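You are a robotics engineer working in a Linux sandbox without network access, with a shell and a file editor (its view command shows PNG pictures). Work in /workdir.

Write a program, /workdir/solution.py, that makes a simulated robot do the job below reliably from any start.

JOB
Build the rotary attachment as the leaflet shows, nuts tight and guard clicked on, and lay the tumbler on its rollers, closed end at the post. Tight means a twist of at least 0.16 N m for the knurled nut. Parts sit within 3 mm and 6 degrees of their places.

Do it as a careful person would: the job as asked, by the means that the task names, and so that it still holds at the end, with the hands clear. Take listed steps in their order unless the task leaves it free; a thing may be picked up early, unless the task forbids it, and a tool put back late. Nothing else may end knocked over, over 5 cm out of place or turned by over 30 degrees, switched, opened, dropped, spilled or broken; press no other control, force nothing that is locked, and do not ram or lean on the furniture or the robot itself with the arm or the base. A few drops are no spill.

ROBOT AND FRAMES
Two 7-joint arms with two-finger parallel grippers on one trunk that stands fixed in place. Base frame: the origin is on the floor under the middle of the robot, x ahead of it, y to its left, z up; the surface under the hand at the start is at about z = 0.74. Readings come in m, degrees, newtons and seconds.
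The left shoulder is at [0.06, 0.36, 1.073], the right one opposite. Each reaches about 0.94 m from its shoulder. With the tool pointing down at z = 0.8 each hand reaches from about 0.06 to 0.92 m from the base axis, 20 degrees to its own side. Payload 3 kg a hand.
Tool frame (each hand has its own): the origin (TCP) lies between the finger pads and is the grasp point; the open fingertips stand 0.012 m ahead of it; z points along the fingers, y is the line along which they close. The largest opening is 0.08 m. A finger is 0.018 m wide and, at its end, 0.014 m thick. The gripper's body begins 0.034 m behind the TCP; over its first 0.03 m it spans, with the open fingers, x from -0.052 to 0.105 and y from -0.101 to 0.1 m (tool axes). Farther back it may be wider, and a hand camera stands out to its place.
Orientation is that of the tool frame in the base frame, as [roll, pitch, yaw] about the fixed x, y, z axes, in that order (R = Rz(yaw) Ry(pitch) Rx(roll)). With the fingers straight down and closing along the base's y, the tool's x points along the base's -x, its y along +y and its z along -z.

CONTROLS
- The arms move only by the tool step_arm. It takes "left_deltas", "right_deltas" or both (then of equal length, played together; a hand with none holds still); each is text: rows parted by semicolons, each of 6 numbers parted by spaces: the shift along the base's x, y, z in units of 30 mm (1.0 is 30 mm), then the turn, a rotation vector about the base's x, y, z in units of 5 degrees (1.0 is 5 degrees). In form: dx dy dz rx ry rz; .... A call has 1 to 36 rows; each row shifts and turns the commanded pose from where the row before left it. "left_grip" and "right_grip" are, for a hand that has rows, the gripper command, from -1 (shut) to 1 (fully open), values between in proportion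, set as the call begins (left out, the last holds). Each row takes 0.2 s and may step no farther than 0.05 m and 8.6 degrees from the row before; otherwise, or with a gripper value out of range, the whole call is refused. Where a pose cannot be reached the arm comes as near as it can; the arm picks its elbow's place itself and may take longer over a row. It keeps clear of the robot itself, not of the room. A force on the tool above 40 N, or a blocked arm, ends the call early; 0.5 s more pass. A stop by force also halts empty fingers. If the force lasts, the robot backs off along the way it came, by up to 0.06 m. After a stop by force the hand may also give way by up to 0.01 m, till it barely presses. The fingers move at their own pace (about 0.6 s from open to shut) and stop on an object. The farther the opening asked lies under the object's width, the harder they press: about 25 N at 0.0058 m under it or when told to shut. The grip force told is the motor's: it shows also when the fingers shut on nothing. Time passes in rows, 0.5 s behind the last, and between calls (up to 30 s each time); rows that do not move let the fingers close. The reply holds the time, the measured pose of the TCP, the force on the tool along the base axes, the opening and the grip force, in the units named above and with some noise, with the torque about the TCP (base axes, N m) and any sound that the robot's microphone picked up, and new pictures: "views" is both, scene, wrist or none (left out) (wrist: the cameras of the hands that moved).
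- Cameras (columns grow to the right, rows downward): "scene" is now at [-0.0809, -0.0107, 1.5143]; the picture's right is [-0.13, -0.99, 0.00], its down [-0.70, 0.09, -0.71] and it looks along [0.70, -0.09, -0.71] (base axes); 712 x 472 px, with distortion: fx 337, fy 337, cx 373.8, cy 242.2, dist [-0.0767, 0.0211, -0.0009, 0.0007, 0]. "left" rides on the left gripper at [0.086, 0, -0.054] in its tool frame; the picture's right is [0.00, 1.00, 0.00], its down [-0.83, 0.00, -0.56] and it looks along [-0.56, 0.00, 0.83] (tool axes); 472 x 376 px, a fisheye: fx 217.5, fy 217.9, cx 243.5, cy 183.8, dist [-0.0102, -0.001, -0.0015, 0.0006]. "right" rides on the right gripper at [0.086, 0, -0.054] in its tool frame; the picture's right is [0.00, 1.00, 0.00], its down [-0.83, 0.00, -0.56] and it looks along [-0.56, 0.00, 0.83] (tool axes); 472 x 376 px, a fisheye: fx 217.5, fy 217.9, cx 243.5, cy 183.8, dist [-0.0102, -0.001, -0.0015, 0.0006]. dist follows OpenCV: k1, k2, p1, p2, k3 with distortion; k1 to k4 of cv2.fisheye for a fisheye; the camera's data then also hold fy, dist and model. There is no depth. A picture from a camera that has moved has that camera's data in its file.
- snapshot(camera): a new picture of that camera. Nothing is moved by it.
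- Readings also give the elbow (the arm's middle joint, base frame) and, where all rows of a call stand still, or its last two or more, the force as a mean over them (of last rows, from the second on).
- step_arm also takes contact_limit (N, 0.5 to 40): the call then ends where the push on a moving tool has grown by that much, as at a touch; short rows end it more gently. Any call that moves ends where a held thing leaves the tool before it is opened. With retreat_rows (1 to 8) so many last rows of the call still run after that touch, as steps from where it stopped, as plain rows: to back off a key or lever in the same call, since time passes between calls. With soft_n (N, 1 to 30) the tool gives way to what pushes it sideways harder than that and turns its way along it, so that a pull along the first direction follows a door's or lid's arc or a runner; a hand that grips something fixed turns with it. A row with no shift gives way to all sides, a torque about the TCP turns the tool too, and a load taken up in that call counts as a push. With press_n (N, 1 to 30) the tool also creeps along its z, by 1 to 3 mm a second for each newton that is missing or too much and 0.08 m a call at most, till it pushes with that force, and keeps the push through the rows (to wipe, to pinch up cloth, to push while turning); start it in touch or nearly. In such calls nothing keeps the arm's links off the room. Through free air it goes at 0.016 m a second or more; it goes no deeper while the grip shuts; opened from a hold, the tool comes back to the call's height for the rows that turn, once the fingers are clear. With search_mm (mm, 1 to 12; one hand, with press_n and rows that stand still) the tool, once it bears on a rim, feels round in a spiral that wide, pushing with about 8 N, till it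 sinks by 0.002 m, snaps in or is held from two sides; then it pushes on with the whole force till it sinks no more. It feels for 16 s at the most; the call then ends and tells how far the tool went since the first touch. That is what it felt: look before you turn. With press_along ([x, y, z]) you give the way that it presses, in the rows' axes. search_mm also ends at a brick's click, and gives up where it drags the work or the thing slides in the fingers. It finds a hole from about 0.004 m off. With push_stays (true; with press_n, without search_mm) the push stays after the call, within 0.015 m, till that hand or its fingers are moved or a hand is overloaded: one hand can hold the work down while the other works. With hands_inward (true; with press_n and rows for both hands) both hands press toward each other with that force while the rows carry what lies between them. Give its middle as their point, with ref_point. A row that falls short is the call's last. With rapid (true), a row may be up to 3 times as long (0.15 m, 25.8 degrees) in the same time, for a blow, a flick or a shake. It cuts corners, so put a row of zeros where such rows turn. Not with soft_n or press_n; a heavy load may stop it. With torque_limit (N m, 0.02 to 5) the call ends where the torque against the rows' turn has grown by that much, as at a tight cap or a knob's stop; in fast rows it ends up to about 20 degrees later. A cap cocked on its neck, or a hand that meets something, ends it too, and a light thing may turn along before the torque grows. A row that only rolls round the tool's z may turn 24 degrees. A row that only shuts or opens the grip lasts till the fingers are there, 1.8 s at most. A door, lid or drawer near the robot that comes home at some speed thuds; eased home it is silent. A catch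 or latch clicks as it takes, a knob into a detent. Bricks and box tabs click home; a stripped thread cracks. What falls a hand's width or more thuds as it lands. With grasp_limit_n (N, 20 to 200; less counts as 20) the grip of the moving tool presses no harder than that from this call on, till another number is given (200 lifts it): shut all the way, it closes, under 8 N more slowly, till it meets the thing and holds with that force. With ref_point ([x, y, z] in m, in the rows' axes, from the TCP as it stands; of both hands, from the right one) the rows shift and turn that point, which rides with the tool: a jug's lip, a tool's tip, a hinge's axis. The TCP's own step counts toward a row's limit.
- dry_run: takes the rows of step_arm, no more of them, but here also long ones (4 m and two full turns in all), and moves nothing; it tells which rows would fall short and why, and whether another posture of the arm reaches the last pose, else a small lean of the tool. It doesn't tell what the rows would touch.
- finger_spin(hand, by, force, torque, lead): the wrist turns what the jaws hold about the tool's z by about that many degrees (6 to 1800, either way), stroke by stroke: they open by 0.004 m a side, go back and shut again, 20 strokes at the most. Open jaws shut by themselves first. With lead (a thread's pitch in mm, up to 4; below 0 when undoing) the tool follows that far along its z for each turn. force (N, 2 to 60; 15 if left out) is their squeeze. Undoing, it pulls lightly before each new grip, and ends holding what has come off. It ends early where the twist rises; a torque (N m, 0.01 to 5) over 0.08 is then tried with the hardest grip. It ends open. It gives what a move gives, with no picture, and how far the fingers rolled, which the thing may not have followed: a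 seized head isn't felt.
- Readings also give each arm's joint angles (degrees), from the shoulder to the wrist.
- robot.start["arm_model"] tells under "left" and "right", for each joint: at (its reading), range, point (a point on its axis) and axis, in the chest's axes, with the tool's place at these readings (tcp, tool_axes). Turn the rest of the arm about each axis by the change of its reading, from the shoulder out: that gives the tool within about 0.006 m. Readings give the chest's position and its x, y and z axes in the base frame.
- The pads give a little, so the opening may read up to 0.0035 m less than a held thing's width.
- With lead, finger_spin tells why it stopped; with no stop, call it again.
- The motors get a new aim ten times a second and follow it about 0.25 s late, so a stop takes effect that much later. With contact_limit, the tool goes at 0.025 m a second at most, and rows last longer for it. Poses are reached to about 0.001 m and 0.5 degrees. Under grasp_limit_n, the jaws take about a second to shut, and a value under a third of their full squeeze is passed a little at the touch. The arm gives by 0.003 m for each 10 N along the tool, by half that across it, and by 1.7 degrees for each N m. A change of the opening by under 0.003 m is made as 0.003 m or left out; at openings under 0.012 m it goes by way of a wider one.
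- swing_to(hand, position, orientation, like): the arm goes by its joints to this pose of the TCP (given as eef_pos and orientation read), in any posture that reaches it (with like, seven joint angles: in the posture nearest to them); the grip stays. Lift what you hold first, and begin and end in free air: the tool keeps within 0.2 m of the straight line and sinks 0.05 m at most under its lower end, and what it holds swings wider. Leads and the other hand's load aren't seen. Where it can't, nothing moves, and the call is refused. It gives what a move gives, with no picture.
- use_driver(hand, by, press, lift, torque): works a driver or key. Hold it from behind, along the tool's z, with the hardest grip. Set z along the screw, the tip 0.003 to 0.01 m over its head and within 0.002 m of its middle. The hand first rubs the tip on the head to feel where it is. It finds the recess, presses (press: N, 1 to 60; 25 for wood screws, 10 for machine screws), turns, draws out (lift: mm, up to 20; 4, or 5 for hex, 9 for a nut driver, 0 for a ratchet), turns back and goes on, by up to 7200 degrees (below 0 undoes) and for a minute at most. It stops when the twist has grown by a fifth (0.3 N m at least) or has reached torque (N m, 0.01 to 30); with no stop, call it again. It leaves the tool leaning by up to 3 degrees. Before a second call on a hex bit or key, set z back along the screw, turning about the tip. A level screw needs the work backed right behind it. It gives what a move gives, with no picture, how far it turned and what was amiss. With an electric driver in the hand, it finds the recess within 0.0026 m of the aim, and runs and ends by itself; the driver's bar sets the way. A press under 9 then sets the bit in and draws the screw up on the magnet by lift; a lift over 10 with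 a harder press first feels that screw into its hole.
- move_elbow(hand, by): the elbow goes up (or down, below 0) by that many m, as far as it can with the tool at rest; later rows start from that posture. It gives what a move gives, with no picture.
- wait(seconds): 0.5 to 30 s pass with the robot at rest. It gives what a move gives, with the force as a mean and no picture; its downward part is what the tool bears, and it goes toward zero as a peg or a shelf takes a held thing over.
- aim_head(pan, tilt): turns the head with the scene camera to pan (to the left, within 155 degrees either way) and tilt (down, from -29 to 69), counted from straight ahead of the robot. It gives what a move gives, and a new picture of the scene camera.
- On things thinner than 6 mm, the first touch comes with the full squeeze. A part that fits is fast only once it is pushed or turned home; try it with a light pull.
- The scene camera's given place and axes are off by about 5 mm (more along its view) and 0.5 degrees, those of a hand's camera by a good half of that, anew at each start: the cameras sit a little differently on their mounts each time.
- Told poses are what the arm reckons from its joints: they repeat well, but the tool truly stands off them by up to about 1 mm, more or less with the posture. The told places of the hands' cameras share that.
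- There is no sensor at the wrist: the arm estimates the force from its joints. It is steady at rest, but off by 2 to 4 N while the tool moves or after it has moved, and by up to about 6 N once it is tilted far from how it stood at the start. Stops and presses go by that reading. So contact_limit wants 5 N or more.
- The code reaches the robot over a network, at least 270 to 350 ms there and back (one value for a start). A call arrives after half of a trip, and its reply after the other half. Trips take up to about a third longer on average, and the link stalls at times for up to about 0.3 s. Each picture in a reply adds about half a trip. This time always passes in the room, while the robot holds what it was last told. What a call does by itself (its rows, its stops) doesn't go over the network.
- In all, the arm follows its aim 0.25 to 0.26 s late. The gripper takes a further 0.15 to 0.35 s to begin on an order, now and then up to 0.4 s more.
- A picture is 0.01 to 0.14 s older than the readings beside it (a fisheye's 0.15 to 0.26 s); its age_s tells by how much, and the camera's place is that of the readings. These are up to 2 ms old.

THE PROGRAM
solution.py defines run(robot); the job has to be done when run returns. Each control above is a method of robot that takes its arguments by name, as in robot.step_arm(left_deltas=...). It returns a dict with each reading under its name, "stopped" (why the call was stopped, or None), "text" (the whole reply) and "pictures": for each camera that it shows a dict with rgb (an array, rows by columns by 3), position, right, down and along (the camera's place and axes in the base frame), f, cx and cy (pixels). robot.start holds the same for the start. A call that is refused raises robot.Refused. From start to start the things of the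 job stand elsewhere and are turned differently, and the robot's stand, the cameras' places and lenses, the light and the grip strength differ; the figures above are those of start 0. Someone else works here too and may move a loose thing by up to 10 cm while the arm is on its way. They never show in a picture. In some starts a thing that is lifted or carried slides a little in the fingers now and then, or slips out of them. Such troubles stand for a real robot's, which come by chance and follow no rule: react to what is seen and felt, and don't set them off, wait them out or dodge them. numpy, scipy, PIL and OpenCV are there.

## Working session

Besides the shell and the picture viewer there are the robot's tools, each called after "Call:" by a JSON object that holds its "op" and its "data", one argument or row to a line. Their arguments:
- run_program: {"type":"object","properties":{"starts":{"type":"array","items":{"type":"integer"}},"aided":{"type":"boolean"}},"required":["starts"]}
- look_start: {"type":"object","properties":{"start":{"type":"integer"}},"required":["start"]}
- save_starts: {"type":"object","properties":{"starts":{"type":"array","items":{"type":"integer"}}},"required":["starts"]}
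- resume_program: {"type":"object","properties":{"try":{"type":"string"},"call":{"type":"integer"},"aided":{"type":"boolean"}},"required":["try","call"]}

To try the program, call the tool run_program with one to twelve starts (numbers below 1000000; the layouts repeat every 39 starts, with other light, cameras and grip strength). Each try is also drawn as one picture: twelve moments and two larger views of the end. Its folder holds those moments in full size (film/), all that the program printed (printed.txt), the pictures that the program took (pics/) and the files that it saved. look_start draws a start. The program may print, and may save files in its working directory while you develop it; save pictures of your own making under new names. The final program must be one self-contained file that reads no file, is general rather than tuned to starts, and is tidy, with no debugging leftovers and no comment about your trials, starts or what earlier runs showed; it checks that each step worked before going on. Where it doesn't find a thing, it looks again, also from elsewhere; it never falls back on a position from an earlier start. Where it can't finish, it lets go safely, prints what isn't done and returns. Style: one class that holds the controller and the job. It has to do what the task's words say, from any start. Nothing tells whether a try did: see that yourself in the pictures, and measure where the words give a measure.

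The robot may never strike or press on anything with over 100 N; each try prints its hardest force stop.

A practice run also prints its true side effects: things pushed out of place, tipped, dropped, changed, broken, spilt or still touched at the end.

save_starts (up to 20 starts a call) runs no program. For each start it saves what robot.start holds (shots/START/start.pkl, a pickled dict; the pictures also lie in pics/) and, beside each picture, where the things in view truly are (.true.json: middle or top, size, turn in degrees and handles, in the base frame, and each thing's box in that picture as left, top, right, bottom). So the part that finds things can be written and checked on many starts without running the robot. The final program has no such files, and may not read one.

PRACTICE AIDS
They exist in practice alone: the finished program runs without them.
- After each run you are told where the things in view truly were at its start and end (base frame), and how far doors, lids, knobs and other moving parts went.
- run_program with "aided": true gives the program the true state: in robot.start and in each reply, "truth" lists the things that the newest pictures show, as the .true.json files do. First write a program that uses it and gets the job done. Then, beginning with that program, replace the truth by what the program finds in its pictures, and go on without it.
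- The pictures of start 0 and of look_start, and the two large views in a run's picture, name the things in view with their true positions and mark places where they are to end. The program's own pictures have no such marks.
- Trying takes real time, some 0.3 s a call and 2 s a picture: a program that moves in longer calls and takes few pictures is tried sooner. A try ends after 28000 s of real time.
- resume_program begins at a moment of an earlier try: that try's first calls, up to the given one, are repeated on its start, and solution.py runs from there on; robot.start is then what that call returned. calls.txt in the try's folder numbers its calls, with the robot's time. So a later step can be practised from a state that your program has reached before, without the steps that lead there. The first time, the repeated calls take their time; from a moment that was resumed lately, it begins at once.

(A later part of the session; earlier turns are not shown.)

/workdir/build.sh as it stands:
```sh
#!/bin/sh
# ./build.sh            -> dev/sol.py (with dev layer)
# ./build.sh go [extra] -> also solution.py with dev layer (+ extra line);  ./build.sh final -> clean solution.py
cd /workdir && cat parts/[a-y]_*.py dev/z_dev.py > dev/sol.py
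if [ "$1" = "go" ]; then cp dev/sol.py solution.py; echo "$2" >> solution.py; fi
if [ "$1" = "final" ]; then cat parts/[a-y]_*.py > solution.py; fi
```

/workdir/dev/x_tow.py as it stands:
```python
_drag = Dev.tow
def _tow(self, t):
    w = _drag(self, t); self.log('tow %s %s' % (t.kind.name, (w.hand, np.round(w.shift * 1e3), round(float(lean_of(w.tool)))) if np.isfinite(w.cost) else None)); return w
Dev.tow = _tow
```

```bash
cd /workdir && cat parts/e_job.py
```

```text
# ----------------------------------------------------------------------------------------- the job

CAMERA_ON_TOOL = np.array([0.086, 0, -0.054]), unit([-0.56, 0, 0.83])
STAYING = (3 * MM, 3 * MM, 0.5 * MM, 0.0015, 0.0015, 0.03)
ON_PINS = (1 * MM, 1 * MM, 3 * MM, 0.04, 0.04, 0.03)
HOVER = 55 * MM
EMPTY = 6 * MM
NUT_PITCH = 1 * MM
NUT_OPEN, NUT_SOFT = 31 * MM, 19.5 * MM
NUT_TWIST = 0.16
EASY_POSTURE = [0, -15, 0, 138, 0, 57, 0]


class RotaryBuilder:
    """Drives the two arms through the leaflet's steps. A step that goes wrong raises RuntimeError."""

    def __init__(self, robot):
        self.robot = robot
        self.reply = robot.start
        self.cameras = {}
        self.aims = {hand: self.tool(hand) for hand in HANDS}
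        self.things = []
        self.base = None
        self.desk = self.table_top = None
        self.strangers = None
        self.working = None
        self.held = self.dropped = None
        self.heard = ''
        self.setbacks = self.unrest = 0
        self.troubled = False
        self.chance = np.random.default_rng(0)

    def note(self, text):
        print(f'{self.reply["clock"]:6.1f} s  {text}')

    # Moving

    def tool(self, hand):
        turn = Rotation.from_euler('xyz', self.reply[f'{hand}_orientation'], degrees=True)
        return frame(self.reply[f'{hand}_eef_pos'], turn.as_matrix())

    def opening(self, hand):
        return self.reply[f'{hand}_width']

    def anchored(self, hand):
        """Whether the fingers squeeze something that they do not carry."""
        return self.held is None and self.opening(hand) > 0.01 and self.reply[f'{hand}_gripper_force'] > 3

    def play(self, hand, poses, opening=None, look=False, **options):
        """Steps a hand through poses, a row each. Tells whether it got through without a stop."""
        poses = list(poses)
        poses += poses[-1:] * look
        if opening is not None:
            options[f'{hand}_grip'] = float(np.clip(opening / 0.04 - 1, -1, 1))
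        for first in range(0, len(poses), 36):
            path = [self.aims[hand]] + poses[first:first + 36]
            rows = [np.r_[(b[:3, 3] - a[:3, 3]) / 0.03, np.degrees(rotvec(b[:3, :3] @ a[:3, :3].T)) / 5]
                    for a, b in zip(path, path[1:])]
            options[f'{hand}_deltas'] = ';'.join(' '.join(f'{v:.4f}' for v in row) for row in rows)
            if look and first + 36 >= len(poses):
                options['views'] = 'wrist'
            try:
                self.reply = self.robot.step_arm(**options)
            except self.robot.Refused as refusal:
                raise RuntimeError(f'a move was refused: {refusal}')
            self.heard += str(self.reply.get('heard') or '')
            self.follow(hand, path, 'contact_limit' in options)
            if self.held:
                self.held.pose = self.tool(hand) @ self.held.in_hand
                if self.opening(hand) < EMPTY or 'left the tool' in (self.reply['stopped'] or ''):
                    self.held, self.dropped = None, self.held
                    raise RuntimeError(f'the {self.dropped.kind.name} slipped out of the fingers')
            if self.reply['stopped']:
                return False
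        return True

    def follow(self, hand, path, touching):
        """Keeps track of the commanded pose. The tool always misses it a little; a clear miss in free air means drift."""
        tool, aim = self.tool(hand), path[-1]
        miss = tool[:3, 3] - aim[:3, 3]
        if "row's line" in self.reply['text']:
            way = unit(aim[:3, 3] - path[0][:3, 3])
            self.aims[hand] = shifted(aim, way * (miss @ way))
        elif self.reply['stopped'] or 'measured one' in self.reply['text'] or np.linalg.norm(miss) > 0.012:
            self.aims[hand] = tool
        elif np.allclose(path[0], aim) or self.anchored(hand) or (touching and np.linalg.norm(miss) > 1.2 * MM):
            self.aims[hand] = aim
        else:
            turn = cv2.Rodrigues(0.25 * rotvec(tool[:3, :3] @ aim[:3, :3].T))[0]
            self.aims[hand] = frame(tool[:3, 3] - 0.75 * np.clip(miss, -0.9 * MM, 0.9 * MM), turn @ aim[:3, :3])

    def move(self, hand, pose, pace=0.045, **options):
        return self.play(hand, blend(hand, self.aims[hand], pose, pace), **options)

    def grip(self, hand, opening, rows=1):
        self.play(hand, [self.aims[hand]] * rows, opening)

    def home_in(self, hand, *poses):
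        """Moves slowly through some poses nearby."""
        stops = [self.aims[hand], *poses]
        if not self.play(hand, [pose for a, b in zip(stops, stops[1:]) for pose in blend(hand, a, b, 0.02)]):
            raise RuntimeError(f'the {hand} hand was stopped: {self.reply["stopped"]}')

    def others(self, *excepted):
        return [thing for thing in self.things if all(thing is not other for other in excepted)]

    def ground(self, *without):
        return terrain(self.others(self.held, *without), self.strangers)

    def path_to(self, hand, goal, opening):
        """Rows that lead up, over everything on the way, and down to a pose.

        A load is carried gently and low, so that a fall does little harm, yet high enough for it to fall clear of the fingers.
        """
        start, load = self.aims[hand], self.held
        if np.linalg.norm(goal[:2, 3] - start[:2, 3]) < 6 * MM and np.linalg.norm(rotvec(goal[:3, :3] @ start[:3, :3].T)) < 0.1:
            return blend(hand, start, goal)
        track, ground = np.array([start] + blend(hand, start, goal, 0.024 if load else 0.012)), self.ground()
        tips, body = hand_points(round(opening / MM))
        points = np.vstack([tips, body] + ([carry(load.in_hand, load.kind.skin)] if load else []))
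        room = np.minimum(headroom(ground.clear, spread_over(track, points)) - 15 * MM,
                          headroom(ground.far, posture(hand, track)[0]) - WRIST_RADIUS)
        if load:
            tall = np.ptp(spread_over(track @ load.in_hand, load.kind.skin)[..., 2], axis=1)
            needs = track[:, 2, 3] - np.minimum(room, lowest(track, opening) - TABLE - tall - 5 * MM)
            needs[[0, -1]] = np.maximum(needs[[0, -1]], track[[0, -1], 2, 3])
            rows = list(map(lifted, track, arch(needs)))
            return blend(hand, start, rows[0], 0.03) + rows[1:] + blend(hand, rows[-1], goal, 0.03)
        level = (track[:, 2, 3] - room).max() if room.min() < 0 else 0
        corners = [start, *(lifted(pose, level) for pose in (start, goal) if pose[2, 3] < level), goal]
        return [pose for a, b in zip(corners, corners[1:]) for pose in blend(hand, a, b)]

    def travel(self, hand, goal, opening=None, look=False):
        """Takes a hand to a pose, after the other one has made way."""
        if self.working not in (None, hand):
            self.park(self.working)
        self.working = hand
        if not self.held and abs(self.reply[f'{hand}_joint angles'][0]) > 100:
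            self.untwist(hand)
        path = self.path_to(hand, goal, max(self.opening(hand), opening or 0))
        if not self.play(hand, path, opening, look):
            raise RuntimeError(f'the {hand} hand was stopped on its way: {self.reply["stopped"]}')
        if np.linalg.norm(self.tool(hand)[:3, 3] - goal[:3, 3]) > 0.01:
            raise RuntimeError(f'the {hand} hand did not get to its place')
        if self.raise_elbow(hand):
            self.play(hand, [goal], look=look)

    def raise_elbow(self, hand):
        """Brings the elbow back up if it has swung aside, as it does bit by bit when the wrist turns. Tells whether it had."""
        if abs(self.reply[f'{hand}_joint angles'][2]) < 24:
            return False
        try:
            self.reply = self.robot.move_elbow(hand=hand, by=0.3)
        except self.robot.Refused:
            return False
        return True

    def untwist(self, hand):
        """Turns the shoulder back if it has come round the wrong way, which cuts the reach."""
        side = 0.3 * HANDS[hand]
        self.play(hand, self.path_to(hand, frame((0.67, side, 1.05), pointing(0, 0)), self.opening(hand)))
        with contextlib.suppress(self.robot.Refused):
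            self.reply = self.robot.swing_to(hand=hand, position=[0.5, side, 1.05], orientation=[180, 0, 180], like=EASY_POSTURE)
            self.aims[hand] = self.tool(hand)

    def rise(self):
        """Takes the working hand straight up, above anything that may stand about unseen."""
        hand = self.working
        if hand and self.aims[hand][2, 3] < TABLE + 0.15:
            self.travel(hand, lifted(self.aims[hand], TABLE + 0.16))

    def park(self, hand):
        self.working = hand
        self.travel(hand, frame((0.42, 0.45 * HANDS[hand], 1.0), pointing(0, 0)))
        self.working = None

    # Looking

    def view(self, hand):
        """The newest picture of a hand's camera."""
        if hand not in (self.reply.get('pictures') or {}):
            self.reply = {**self.reply, **self.robot.snapshot(camera=hand)}
        picture, tool = self.reply['pictures'][hand], self.tool(hand)
        return view_of(picture, self.cameras.setdefault(hand, camera_of(picture, tool)), tool, self.opening(hand))

    def look_at(self, hand, point, yaw, distance=0.28):
        """A view of a point, from as near to the asked side as the arm allows; None if it allows none."""
        tools, costs = [], []
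        for turn, lean, away in itertools.product(range(-90, 91, 15), (-15, 0, 15), (1, 1.2, 1.5)):
            R = pointing(yaw + turn, lean)
            tools.append(frame(point - R @ (CAMERA_ON_TOOL[0] + away * distance * CAMERA_ON_TOOL[1]), R))
            costs.append(abs(turn) / 25 + 6 * (away - 1))
        tools = np.array(tools)
        tools[:, 2, 3] = np.maximum(tools[:, 2, 3], TABLE + (0.09 if self.strangers is not None else 0.17))
        costs = costs + rate(hand, np.array([shifted(tool, -0.025 * Z) for tool in tools]), 0.08, self.ground())
        if not np.isfinite(costs.min()):
            return None
        self.travel(hand, tools[costs.argmin()], None if self.held else 0.08, look=True)
        return self.view(hand)

    def recognise(self, thing, views):
        """Fits a loose thing to views, in its look-alike poses too. Tells whether they show it; if not, it keeps its pose."""
        others = self.others(thing)
        fits = [thing_of(thing.kind, thing.pose @ twin) for twin in [np.eye(4)] + thing.kind.twins * (not thing.sure)]
        for guess in fits:
            locate(guess, views, others, NEAR_SPANS)
        best = clearest(guess for guess in fits if guess is fits[0] or outdoes(views, guess, fits[0], others))
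        distance, turn = mismatch(thing.kind, thing.pose, best.pose)
        shown = best.quality > CONVINCING * (0.7 if distance < 3 * MM and turn < 5 else 1)
        thing.pose, thing.quality = best.pose if shown else thing.pose, best.quality
        return shown

    def confirm(self, thing, views=None):
        """Brings a loose thing's pose up to date; it is sought anew if it is gone. Tells whether the given views were enough."""
        if views and self.recognise(thing, views):
            return True
        if not ((views := self.look_around(thing)) and self.recognise(thing, views)):
            self.note(f'the {thing.kind.name} is not where it was; looking for it')
            self.things, strangers = self.others(thing), self.strangers
            self.strangers = relief_of([thing], strangers)
            found = self.hunt(thing.kind, middle(thing))
            self.strangers = cleared(strangers, found)
        return False

    def believable(self, thing, views):
        """Whether a find is well inside two of the views, and not inside some known thing."""
        seen = sum(sample(open_field(view), project(view, middle(thing))) > 0.5 for view in views)
        rivals = [other for other in self.things if other.kind.seats and thing.kind.seats]
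        return thing.quality > CONVINCING and seen > 1 and not any(overlap(thing, other) for other in rivals)

    def identify(self, kind, guesses, views, thorough):
        """The thing that the best of some rough guesses leads to in the views."""
        tried = [thing_of(kind, guess) for guess in guesses]
        for thing in tried:
            locate(thing, views, self.things, (10, 6, 4), thorough)
            if thing.quality > 0.6 * CONVINCING:
                locate(thing, views, self.things, (4, 2.5, 1.5), thorough)
        return clearest(tried)

    def seek(self, kind, views, wanted, area=AREA, thorough=False):
        """Up to so many things of a kind that these views show and that are not known yet, best first."""
        def either_way(guess):
            symmetric = abs(guess[2, 2]) > 0.9 and len(kind.turns) > 1
            return [guess] + [turned(guess, rot(Z, 180), carry(guess, kind.core))] * (not symmetric)

        def keep(thing, up, doubt):
            thing.quality, thing.up = thing.quality - doubt, up
            if self.believable(thing, views) and all(other.quality < thing.quality for other in found if overlap(thing, other)):
                found[:] = [other for other in found if not overlap(thing, other)] + [thing]

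        def enough(things):
            return sum(thing.quality > CERTAIN for thing in things) >= wanted

        found = []
        for up in kind.rests:
            for rank, guess in enumerate(itertools.islice(scan(kind, up, views, self.things, area, self.table_top), wanted + 4)):
                best = self.identify(kind, either_way(guess), views, thorough)
                if kind is MOTOR and rank < 3 and best.quality < CERTAIN:
                    yaws = [rot(Z, yaw) for yaw in range(0, 360, 12)]
                    guess = best_coloured(kind, guess, views, self.things, yaws, lattice(32, 32, 0))[0]
                    best = clearest([best, self.identify(kind, either_way(guess), views, thorough)])
                keep(best, up, 0.04 * (up is not kind.rests[0]))
                if enough(thing for thing in found if thing.up is up):
                    break
            if enough(found) and not (kind.loose or thorough):
                break
        if thorough and not enough(found):
            for rank, guess in zip(range(8), tumbled(kind, views, self.things, area, self.desk, self.table_top, self.chance)):
                guesses = [guess, turned(guess, swing(guess[:3, 2], Z), carry(guess, kind.core))]
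                guesses += [pose @ twin for pose in guesses for twin in kind.twins]
                if kind is MOTOR and rank < 2:
                    nearest = sorted(views, key=lambda view: np.linalg.norm(eye_of(view)[:3, 3] - guess[:3, 3]))[:4]
                    turns = Rotation.random(600, self.chance).as_matrix()
                    guesses = best_coloured(kind, guess, nearest, self.things, turns, lattice(8, 8, 8))[:8]
                keep(self.identify(kind, guesses, views, True), None, 0.02)
                if enough(found):
                    break
        return sorted(found, key=lambda thing: -thing.quality)[:wanted]

    def look_around(self, thing):
< truncated lines 281-418 >
...oved(solid, thing.seat) for thing in parts for solid in thing.kind.shape]
        yaw = math.degrees(math.atan2(pose[1, 0], pose[0, 0]))
        return Record(kind=Record(shape=shape, middle=BASE.middle), pose=frame((*pose[:2, 3], TABLE), rot(Z, yaw)))

    def sight_base(self, views, search=True):
        """Brings the place of the base and of its parts up to date. Tells False if it is missed where it should be in view."""
        fixed = [thing for thing in self.seated() if not thing.kind.round]
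        whole = self.assembly(fixed, self.base.pose)
        fit([whole], views, self.others(self.base, *fixed), [STAYING], (8, 5, 3, 1.5))
        if self.held and whole.support < 30:
            return True
        if search and whole.quality < 1.1 * CONVINCING:
            offsets = [step * np.array([math.cos(a), math.sin(a), 0]) for step in (0.012, 0.03, 0.06) for a in range(6)]
            guesses = [shifted(self.base.pose, offset) for offset in [0, *offsets]]
            guesses += [guess @ frame(turn=rot(Z, flip)) for flip in (0, 180)
                        for guess in itertools.islice(scan(BASE, Z, views, [], AREA), 1)]
            for guess in guesses:
                other = self.assembly(self.seated(), guess)
                for spans in ((25, 16, 12, 8), (8, 5, 3, 1.5)):
                    fit([other], views, self.others(self.base, *self.seated()), [RESTING], spans)
                whole = clearest([whole, other])
                if whole.quality > CERTAIN:
                    break
        if whole.quality < (0.9 if search else 0.65) * CONVINCING:
            return False
        self.base.pose, self.base.quality = whole.pose, whole.quality
        for thing in self.seated():
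            thing.pose = self.base.pose @ thing.seat
        return True

    def track_base(self, hand):
        """Sights the base in the newest view, or else from farther off. Tells whether the hand stayed where it was."""
        if self.sight_base([self.view(hand)]):
            return True
        self.note('the base is not where it was; looking for it')
        views = []
        for yaw in (0, 50, -50):
            views += filter(None, [self.look_at(hand, self.base.pose[:3, 3], yaw, 0.33)])
            if len(views) > 1 and self.sight_base(views):
                return False
        raise RuntimeError('the base was not found')

    def sight_held(self, view):
        """Finds how the held thing sits in the fingers: as it was taken, unless the view clearly shows otherwise."""
        thing, others = self.held, self.others(self.held)
        best = pinched(thing, thing.taken, view, others)
        for twin in thing.kind.twins * (not thing.sure):
            guess = pinched(thing, thing.taken @ twin, view, others)
            best = guess if outdoes([view], guess, best, others) else best
        thing.quality = best.quality
        if best.quality < (0.5 if thing.kind is POST else 0.8) * CONVINCING:
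            raise RuntimeError(f'the {thing.kind.name} is not seen clearly in the fingers')
        thing.pose, thing.taken, thing.in_hand = best.pose, best.taken, inverse(view.tool) @ best.pose

    # Planning

    def whims(self, count=None):
        """Chance costs that grow when a step drags on, so that other ways get their turn."""
        return self.unrest * self.chance.random(count)

    def leg(self, hand, thing, ground, picks, spots, rests, **options):
        """The cheapest way for a hand to take a thing to one of some spots, given what the grasps and the spots cost."""
        grasps = grasps_of(thing.kind)
        costs, tools = grasp_costs(hand, thing.kind, spots, PUT_SPARE, ground, picks[0][0] + grasps.cost, **options)
        spot, grasp = np.unravel_index((costs + rests[:, None]).argmin(), costs.shape)
        return Record(cost=costs[spot, grasp] + rests[spot] + 0.3 * (self.working not in (None, hand)), hand=hand, thing=thing,
                      ground=ground, grip=grasps.tool[grasp], width=grasps.width[grasp], target=spots[spot], rest=rests[spot],
                      tools=[picks[1][0, grasp], tools[spot, grasp]], stops=[], rough=False)

    def picks(self, thing, ground):
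        """For each hand, the grasps on a thing as it lies."""
        noise = self.whims(len(grasps_of(thing.kind).cost))
        return {hand: grasp_costs(hand, thing.kind, [thing.pose], ground.spare, ground, noise) for hand in HANDS}

    def hop(self, thing, ground, picks, stops):
        """The cheapest leg to a stopover."""
        leg = cheapest(self.leg(hand, thing, ground, picks[hand], *stop, ease=True, tries=12) for hand in HANDS for stop in stops)
        if ground.slack and leg.cost > 12 + min((costs.min() for _, costs in stops), default=np.inf):
            leg = cheapest([leg, *self.fetches(thing, ground, stops)])
        leg.stops = stops
        return leg

    def fetches(self, thing, ground, stops):
        """Yields legs that take a thing any old how, from where no square grasp has room."""
        for hand in HANDS:
            for (cost, tool, width), (spots, rests) in itertools.product(rough_grips(hand, thing, ground), stops):
                grip = inverse(thing.pose) @ tool
                costs, tools = holds(hand, thing.kind, spots, grip[None], np.array([width]), PUT_SPARE, ground, ease=True)
                spot = np.argmin(costs[:, 0] + rests)
                cost += costs[spot, 0] + rests[spot] + 4 + self.whims()
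                yield Record(cost=cost, hand=hand, thing=thing, ground=ground, grip=grip, width=width, target=spots[spot],
                             rest=rests[spot], tools=[tool, tools[spot, 0]], rough=True)

    def route(self, thing, goal, ground, stops):
        """The first leg of the cheapest way to a goal: straight there, or by way of stopovers."""
        picks, extra = self.picks(thing, ground), np.array([turning_cost(thing.kind, thing.pose)])
        best = cheapest(self.leg(hand, thing, ground, picks[hand], [goal], extra) for hand in HANDS)
        for thorough, enough in ((False, HOP_COST + 2), (True, 22)):
            if best.cost > enough and (ground.slack or np.isfinite([costs for costs, _ in picks.values()]).any()):
                best = cheapest([best, self.hop(thing, ground, picks, stops(thorough))])
        return best

    def grounds(self):
        """Ways to map the table without some things, ever more daring, with a cost for the risk."""
        return ((0, self.ground), (TIGHT_COST, lambda *without: tight(self.ground(*without))),
                (25, lambda *without: tight(terrain(self.others(*without), None))))

    def finals(self, kind, goal):
        """For each hand, what each grasp costs at a goal, if need be after other parts have made way."""
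        grounds = [(ground(*without), risk + toll) for risk, ground in self.grounds()
                   for toll, without in ((0, ()), (10, self.loose()))]
        return {hand: np.min([grasp_costs(hand, kind, [goal], PUT_SPARE, *ground)[0][0] for ground in grounds], 0)
                for hand in HANDS}

    def hazards(self, thing):
        """A dislike of the places where a thing would fall badly: among other things, or at the rim of the desk."""
        bad = (relief_of(self.others(thing), self.strangers) > TABLE + 0.009) + 2 * ~self.desk
        layer = (12 if thing.kind.round else 3) * cv2.GaussianBlur(bad.astype(np.float32), (0, 0), 20 + 400 * thing.kind.radius)
        return lambda places: under(layer, places)

    def aside(self, thing, plan=None):
        """A leg that takes a thing off the base and away from where work is to be done, above all that of a plan."""
        kind, hazards = thing.kind, self.hazards(thing)
        work = [middle(other) for other in self.loose() if other is not thing]
        work = np.array(work + [carry(self.base.pose, (u * MM, 0, 0)) for u in ROWS * 2 + (-113,)])
        allowed = self.desk & (relief_of([self.base]) == np.float32(TABLE))
        if plan:
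            allowed &= ~in_the_way(plan, TABLE + np.ptp(kind.skin @ kind.rests[0]))

        def dislike(places):
            nearness = np.maximum(0, 1 - np.linalg.norm(places[:, None, :2] - work[:, :2], axis=2) / 0.18) ** 2
            outside = 15 * np.maximum(0, places[:, 0] - 0.78) + 40 * kind.round * np.maximum(0, 0.67 - places[:, 0])
            way = (4 if kind.round else 2) * distance_from(middle(thing))(places)
            return 12 * nearness.sum(1) + way + outside + hazards(places)

        ups = kind.rests[:1] if angle(thing.pose[2, :3], kind.rests[0]) < 30 else kind.rests
        stops = stopovers(kind, ups, self.finals(kind, self.base.pose @ kind.seats[-1]), self.ground(), allowed, dislike, most=14)
        best = cheapest(())
        for risk, ground in self.grounds()[:2] if stops else ():
            if np.isinf(best.cost):
                best = self.hop(thing, ground(thing), self.picks(thing, ground(thing)), stops)
                best.cost += risk + HOP_COST - min(costs.min() for _, costs in stops)
        return best

    def clear_plan(self, solve, kind):
        """What solve(ground maker) plans, unless a loose part should make way first: then the leg that moves it."""
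        best, spare = cheapest(()), [thing for thing in self.loose() if thing.kind is not kind]
        for risk, ground in self.grounds():
            if best.cost > risk + 4:
                best = cheapest([best, dearer(solve(ground), risk)])
            if best.cost > risk + HOP_COST + 5 and spare:
                free = solve(lambda *without: ground(*without, *spare))
                if free.cost + risk + HOP_COST + 3 < best.cost:
                    blockers = [thing for thing in spare
                                if hindered(free, ground(free.thing, *(other for other in spare if other is not thing)))]
                    for thing in blockers:
                        after = cheapest([solve(lambda *without: ground(*without, thing)), dearer(free, 8 * (len(blockers) - 1))])
                        best = cheapest([best, dearer(self.aside(thing, after), after.cost + risk + 1)])
        return best

    def strays(self):
        """The loose things that lie on the base."""
        return [thing for thing in self.loose()
                if gap(BASE.sign, carry(inverse(self.base.pose), middle(thing)) * [1, 1, 0] + 0.01 * Z) < 0]

    def plan(self, kind, goal):
        """The next leg toward having one of the loose things of a kind at a goal. Whatever lies on the base goes first."""
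        for thing in self.loose(kind) if self.setbacks in (2, 5) else ():
            self.confirm(thing)
        if not self.loose(kind):
            self.round_up(kind)
        strays = self.strays()
        for thing in strays:
            if thing.kind is not kind and self.setbacks < 4 and np.isfinite((leg := self.aside(thing)).cost):
                return leg
        things = [thing for thing in strays if thing.kind is kind and self.setbacks < 4] or self.loose(kind)

        @lru_cache(None)
        def stops(thorough):
            detour = distance_from(np.array([0.68, np.clip((middle(things[0])[1] + goal[1, 3]) / 2, -0.05, 0.15)]))
            hazards, (ups, hops) = self.hazards(things[0]), (kind.rests, 3) if thorough else (kind.rests[:1], 1)
            return stopovers(kind, ups, self.finals(kind, goal), self.ground(), self.desk,
                             lambda places: detour(places) + 0.5 * hazards(places), hops)

        def solve(ground):
            best = cheapest(())
            for thing in sorted(things, key=lambda t: np.linalg.norm(middle(t) - goal[:3, 3])):
                if best.cost > HOP_COST + 2:
                    best = cheapest([best, self.route(thing, goal, ground(thing), stops)])
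            return best

        return self.clear_plan(solve, kind)

    def tow(self, thing):
        """The best way to slide a thing, under the shut fingertips, to where it can be gripped: a hand, its pose and a shift."""
        kind, ground, points = thing.kind, tight(self.ground(thing)), carry(thing.pose, thing.kind.skin)

        def buried(shift):
            return (points[:, 2] < under(ground.bare, points + shift) - 2 * MM).mean()

        shifts = [length * rot(Z, heading)[0] for heading in range(0, 360, 20) for length in (0.025, 0.05, 0.09, 0.14)]
        shifts = np.array([shift for shift in shifts if under(self.desk, points + shift).mean() >= under(self.desk, points).mean()
                           and max(buried(share * shift) for share in np.linspace(0.1, 1, 10)) < buried(0) + 0.02] + [0.01 * X])
        ends = [shifted(thing.pose, shift - max(0, headroom(ground.bare, points + shift)) * Z) for shift in shifts]
        grasps = np.min([grasp_costs(hand, kind, ends, ground.spare, ground, tries=12)[0].min(1) for hand in HANDS], 0)
        crowd = under(cv2.GaussianBlur(np.minimum(ground.bare - TABLE, 0.07), (0, 0), 35), middle(thing) + shifts)
        merits = np.minimum(grasps, 15) + 300 * crowd + 10 * (shifts[:, 0] + np.linalg.norm(shifts, axis=1))
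        tops = points[points[:, 2] > points[:, 2].max() - 1.5 * MM]
        tools, options = touching(tops[self.chance.permutation(len(tops))[:16]], (0, 15, 30, 45, -15, -30)), []
        for hand in HANDS:
            costs = rate(hand, tools, 0, ground) + 100 * np.linalg.norm((tools[:, :3, 3] - middle(thing))[:, :2], axis=1)
            for row in np.argsort(costs)[:min(60, np.isfinite(costs).sum())]:
                track = np.array([shifted(tools[row], share * shift) for shift in shifts for share in (0.25, 0.5, 0.75, 1)])
                totals = rate(hand, track, 0, ground).reshape(-1, 4).mean(1) + merits + self.whims(len(shifts))
                cost, shift = 0.3 * costs[row] + totals.min(), shifts[totals.argmin()]
                options.append(Record(cost=cost, hand=hand, tool=tools[row], shift=shift))
        return cheapest(options)

    def stroke(self, nut, ground):
        """The best clockwise stroke on a seated nut, long and with a deep grip: a hand and its tool poses, ten degrees apart."""
        grasps, options = grasps_of(NUT), []
        for hand, (grip, cost) in itertools.product(HANDS, zip(grasps.tool, grasps.cost)):
            if grip[2, 2] < -0.75:
                tools = np.array([frame(nut.pose[:3, 3], rot(Z, -yaw)) @ grip for yaw in range(0, 720, 10)])
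                able = np.tile(np.isfinite(rate(hand, tools[:36], NUT_OPEN, ground) + crowding(tools[:36], NUT_SOFT, ground)), 2)
                first, count = max(((i, np.argmin(np.r_[able[i:i + 28], False])) for i in range(36)), key=lambda run: run[1])
                cost = 2 * cost + (25 / (count - 1) if count > 3 else np.inf) + 6 * (1 + grip[2, 2])
                options.append(Record(cost=cost + 0.3 * (hand != self.working), hand=hand, thing=nut, ground=ground, width=0.026,
                                      tools=tools[first:first + count], grip=inverse(nut.pose) @ tools[first],
                                      sweep=10 * (count - 1)))
        return cheapest(options)
```

```bash
cd /workdir && ./build.sh go "$(cat dev/x_tow.py)" && rm -rf dev/parts_028 && cp -r parts dev/parts_028 && df -h /workdir | tail -1 && du -sh runs
```

```text
/dev/vda        252G   10G   72G  13% /
6.0G	runs
```

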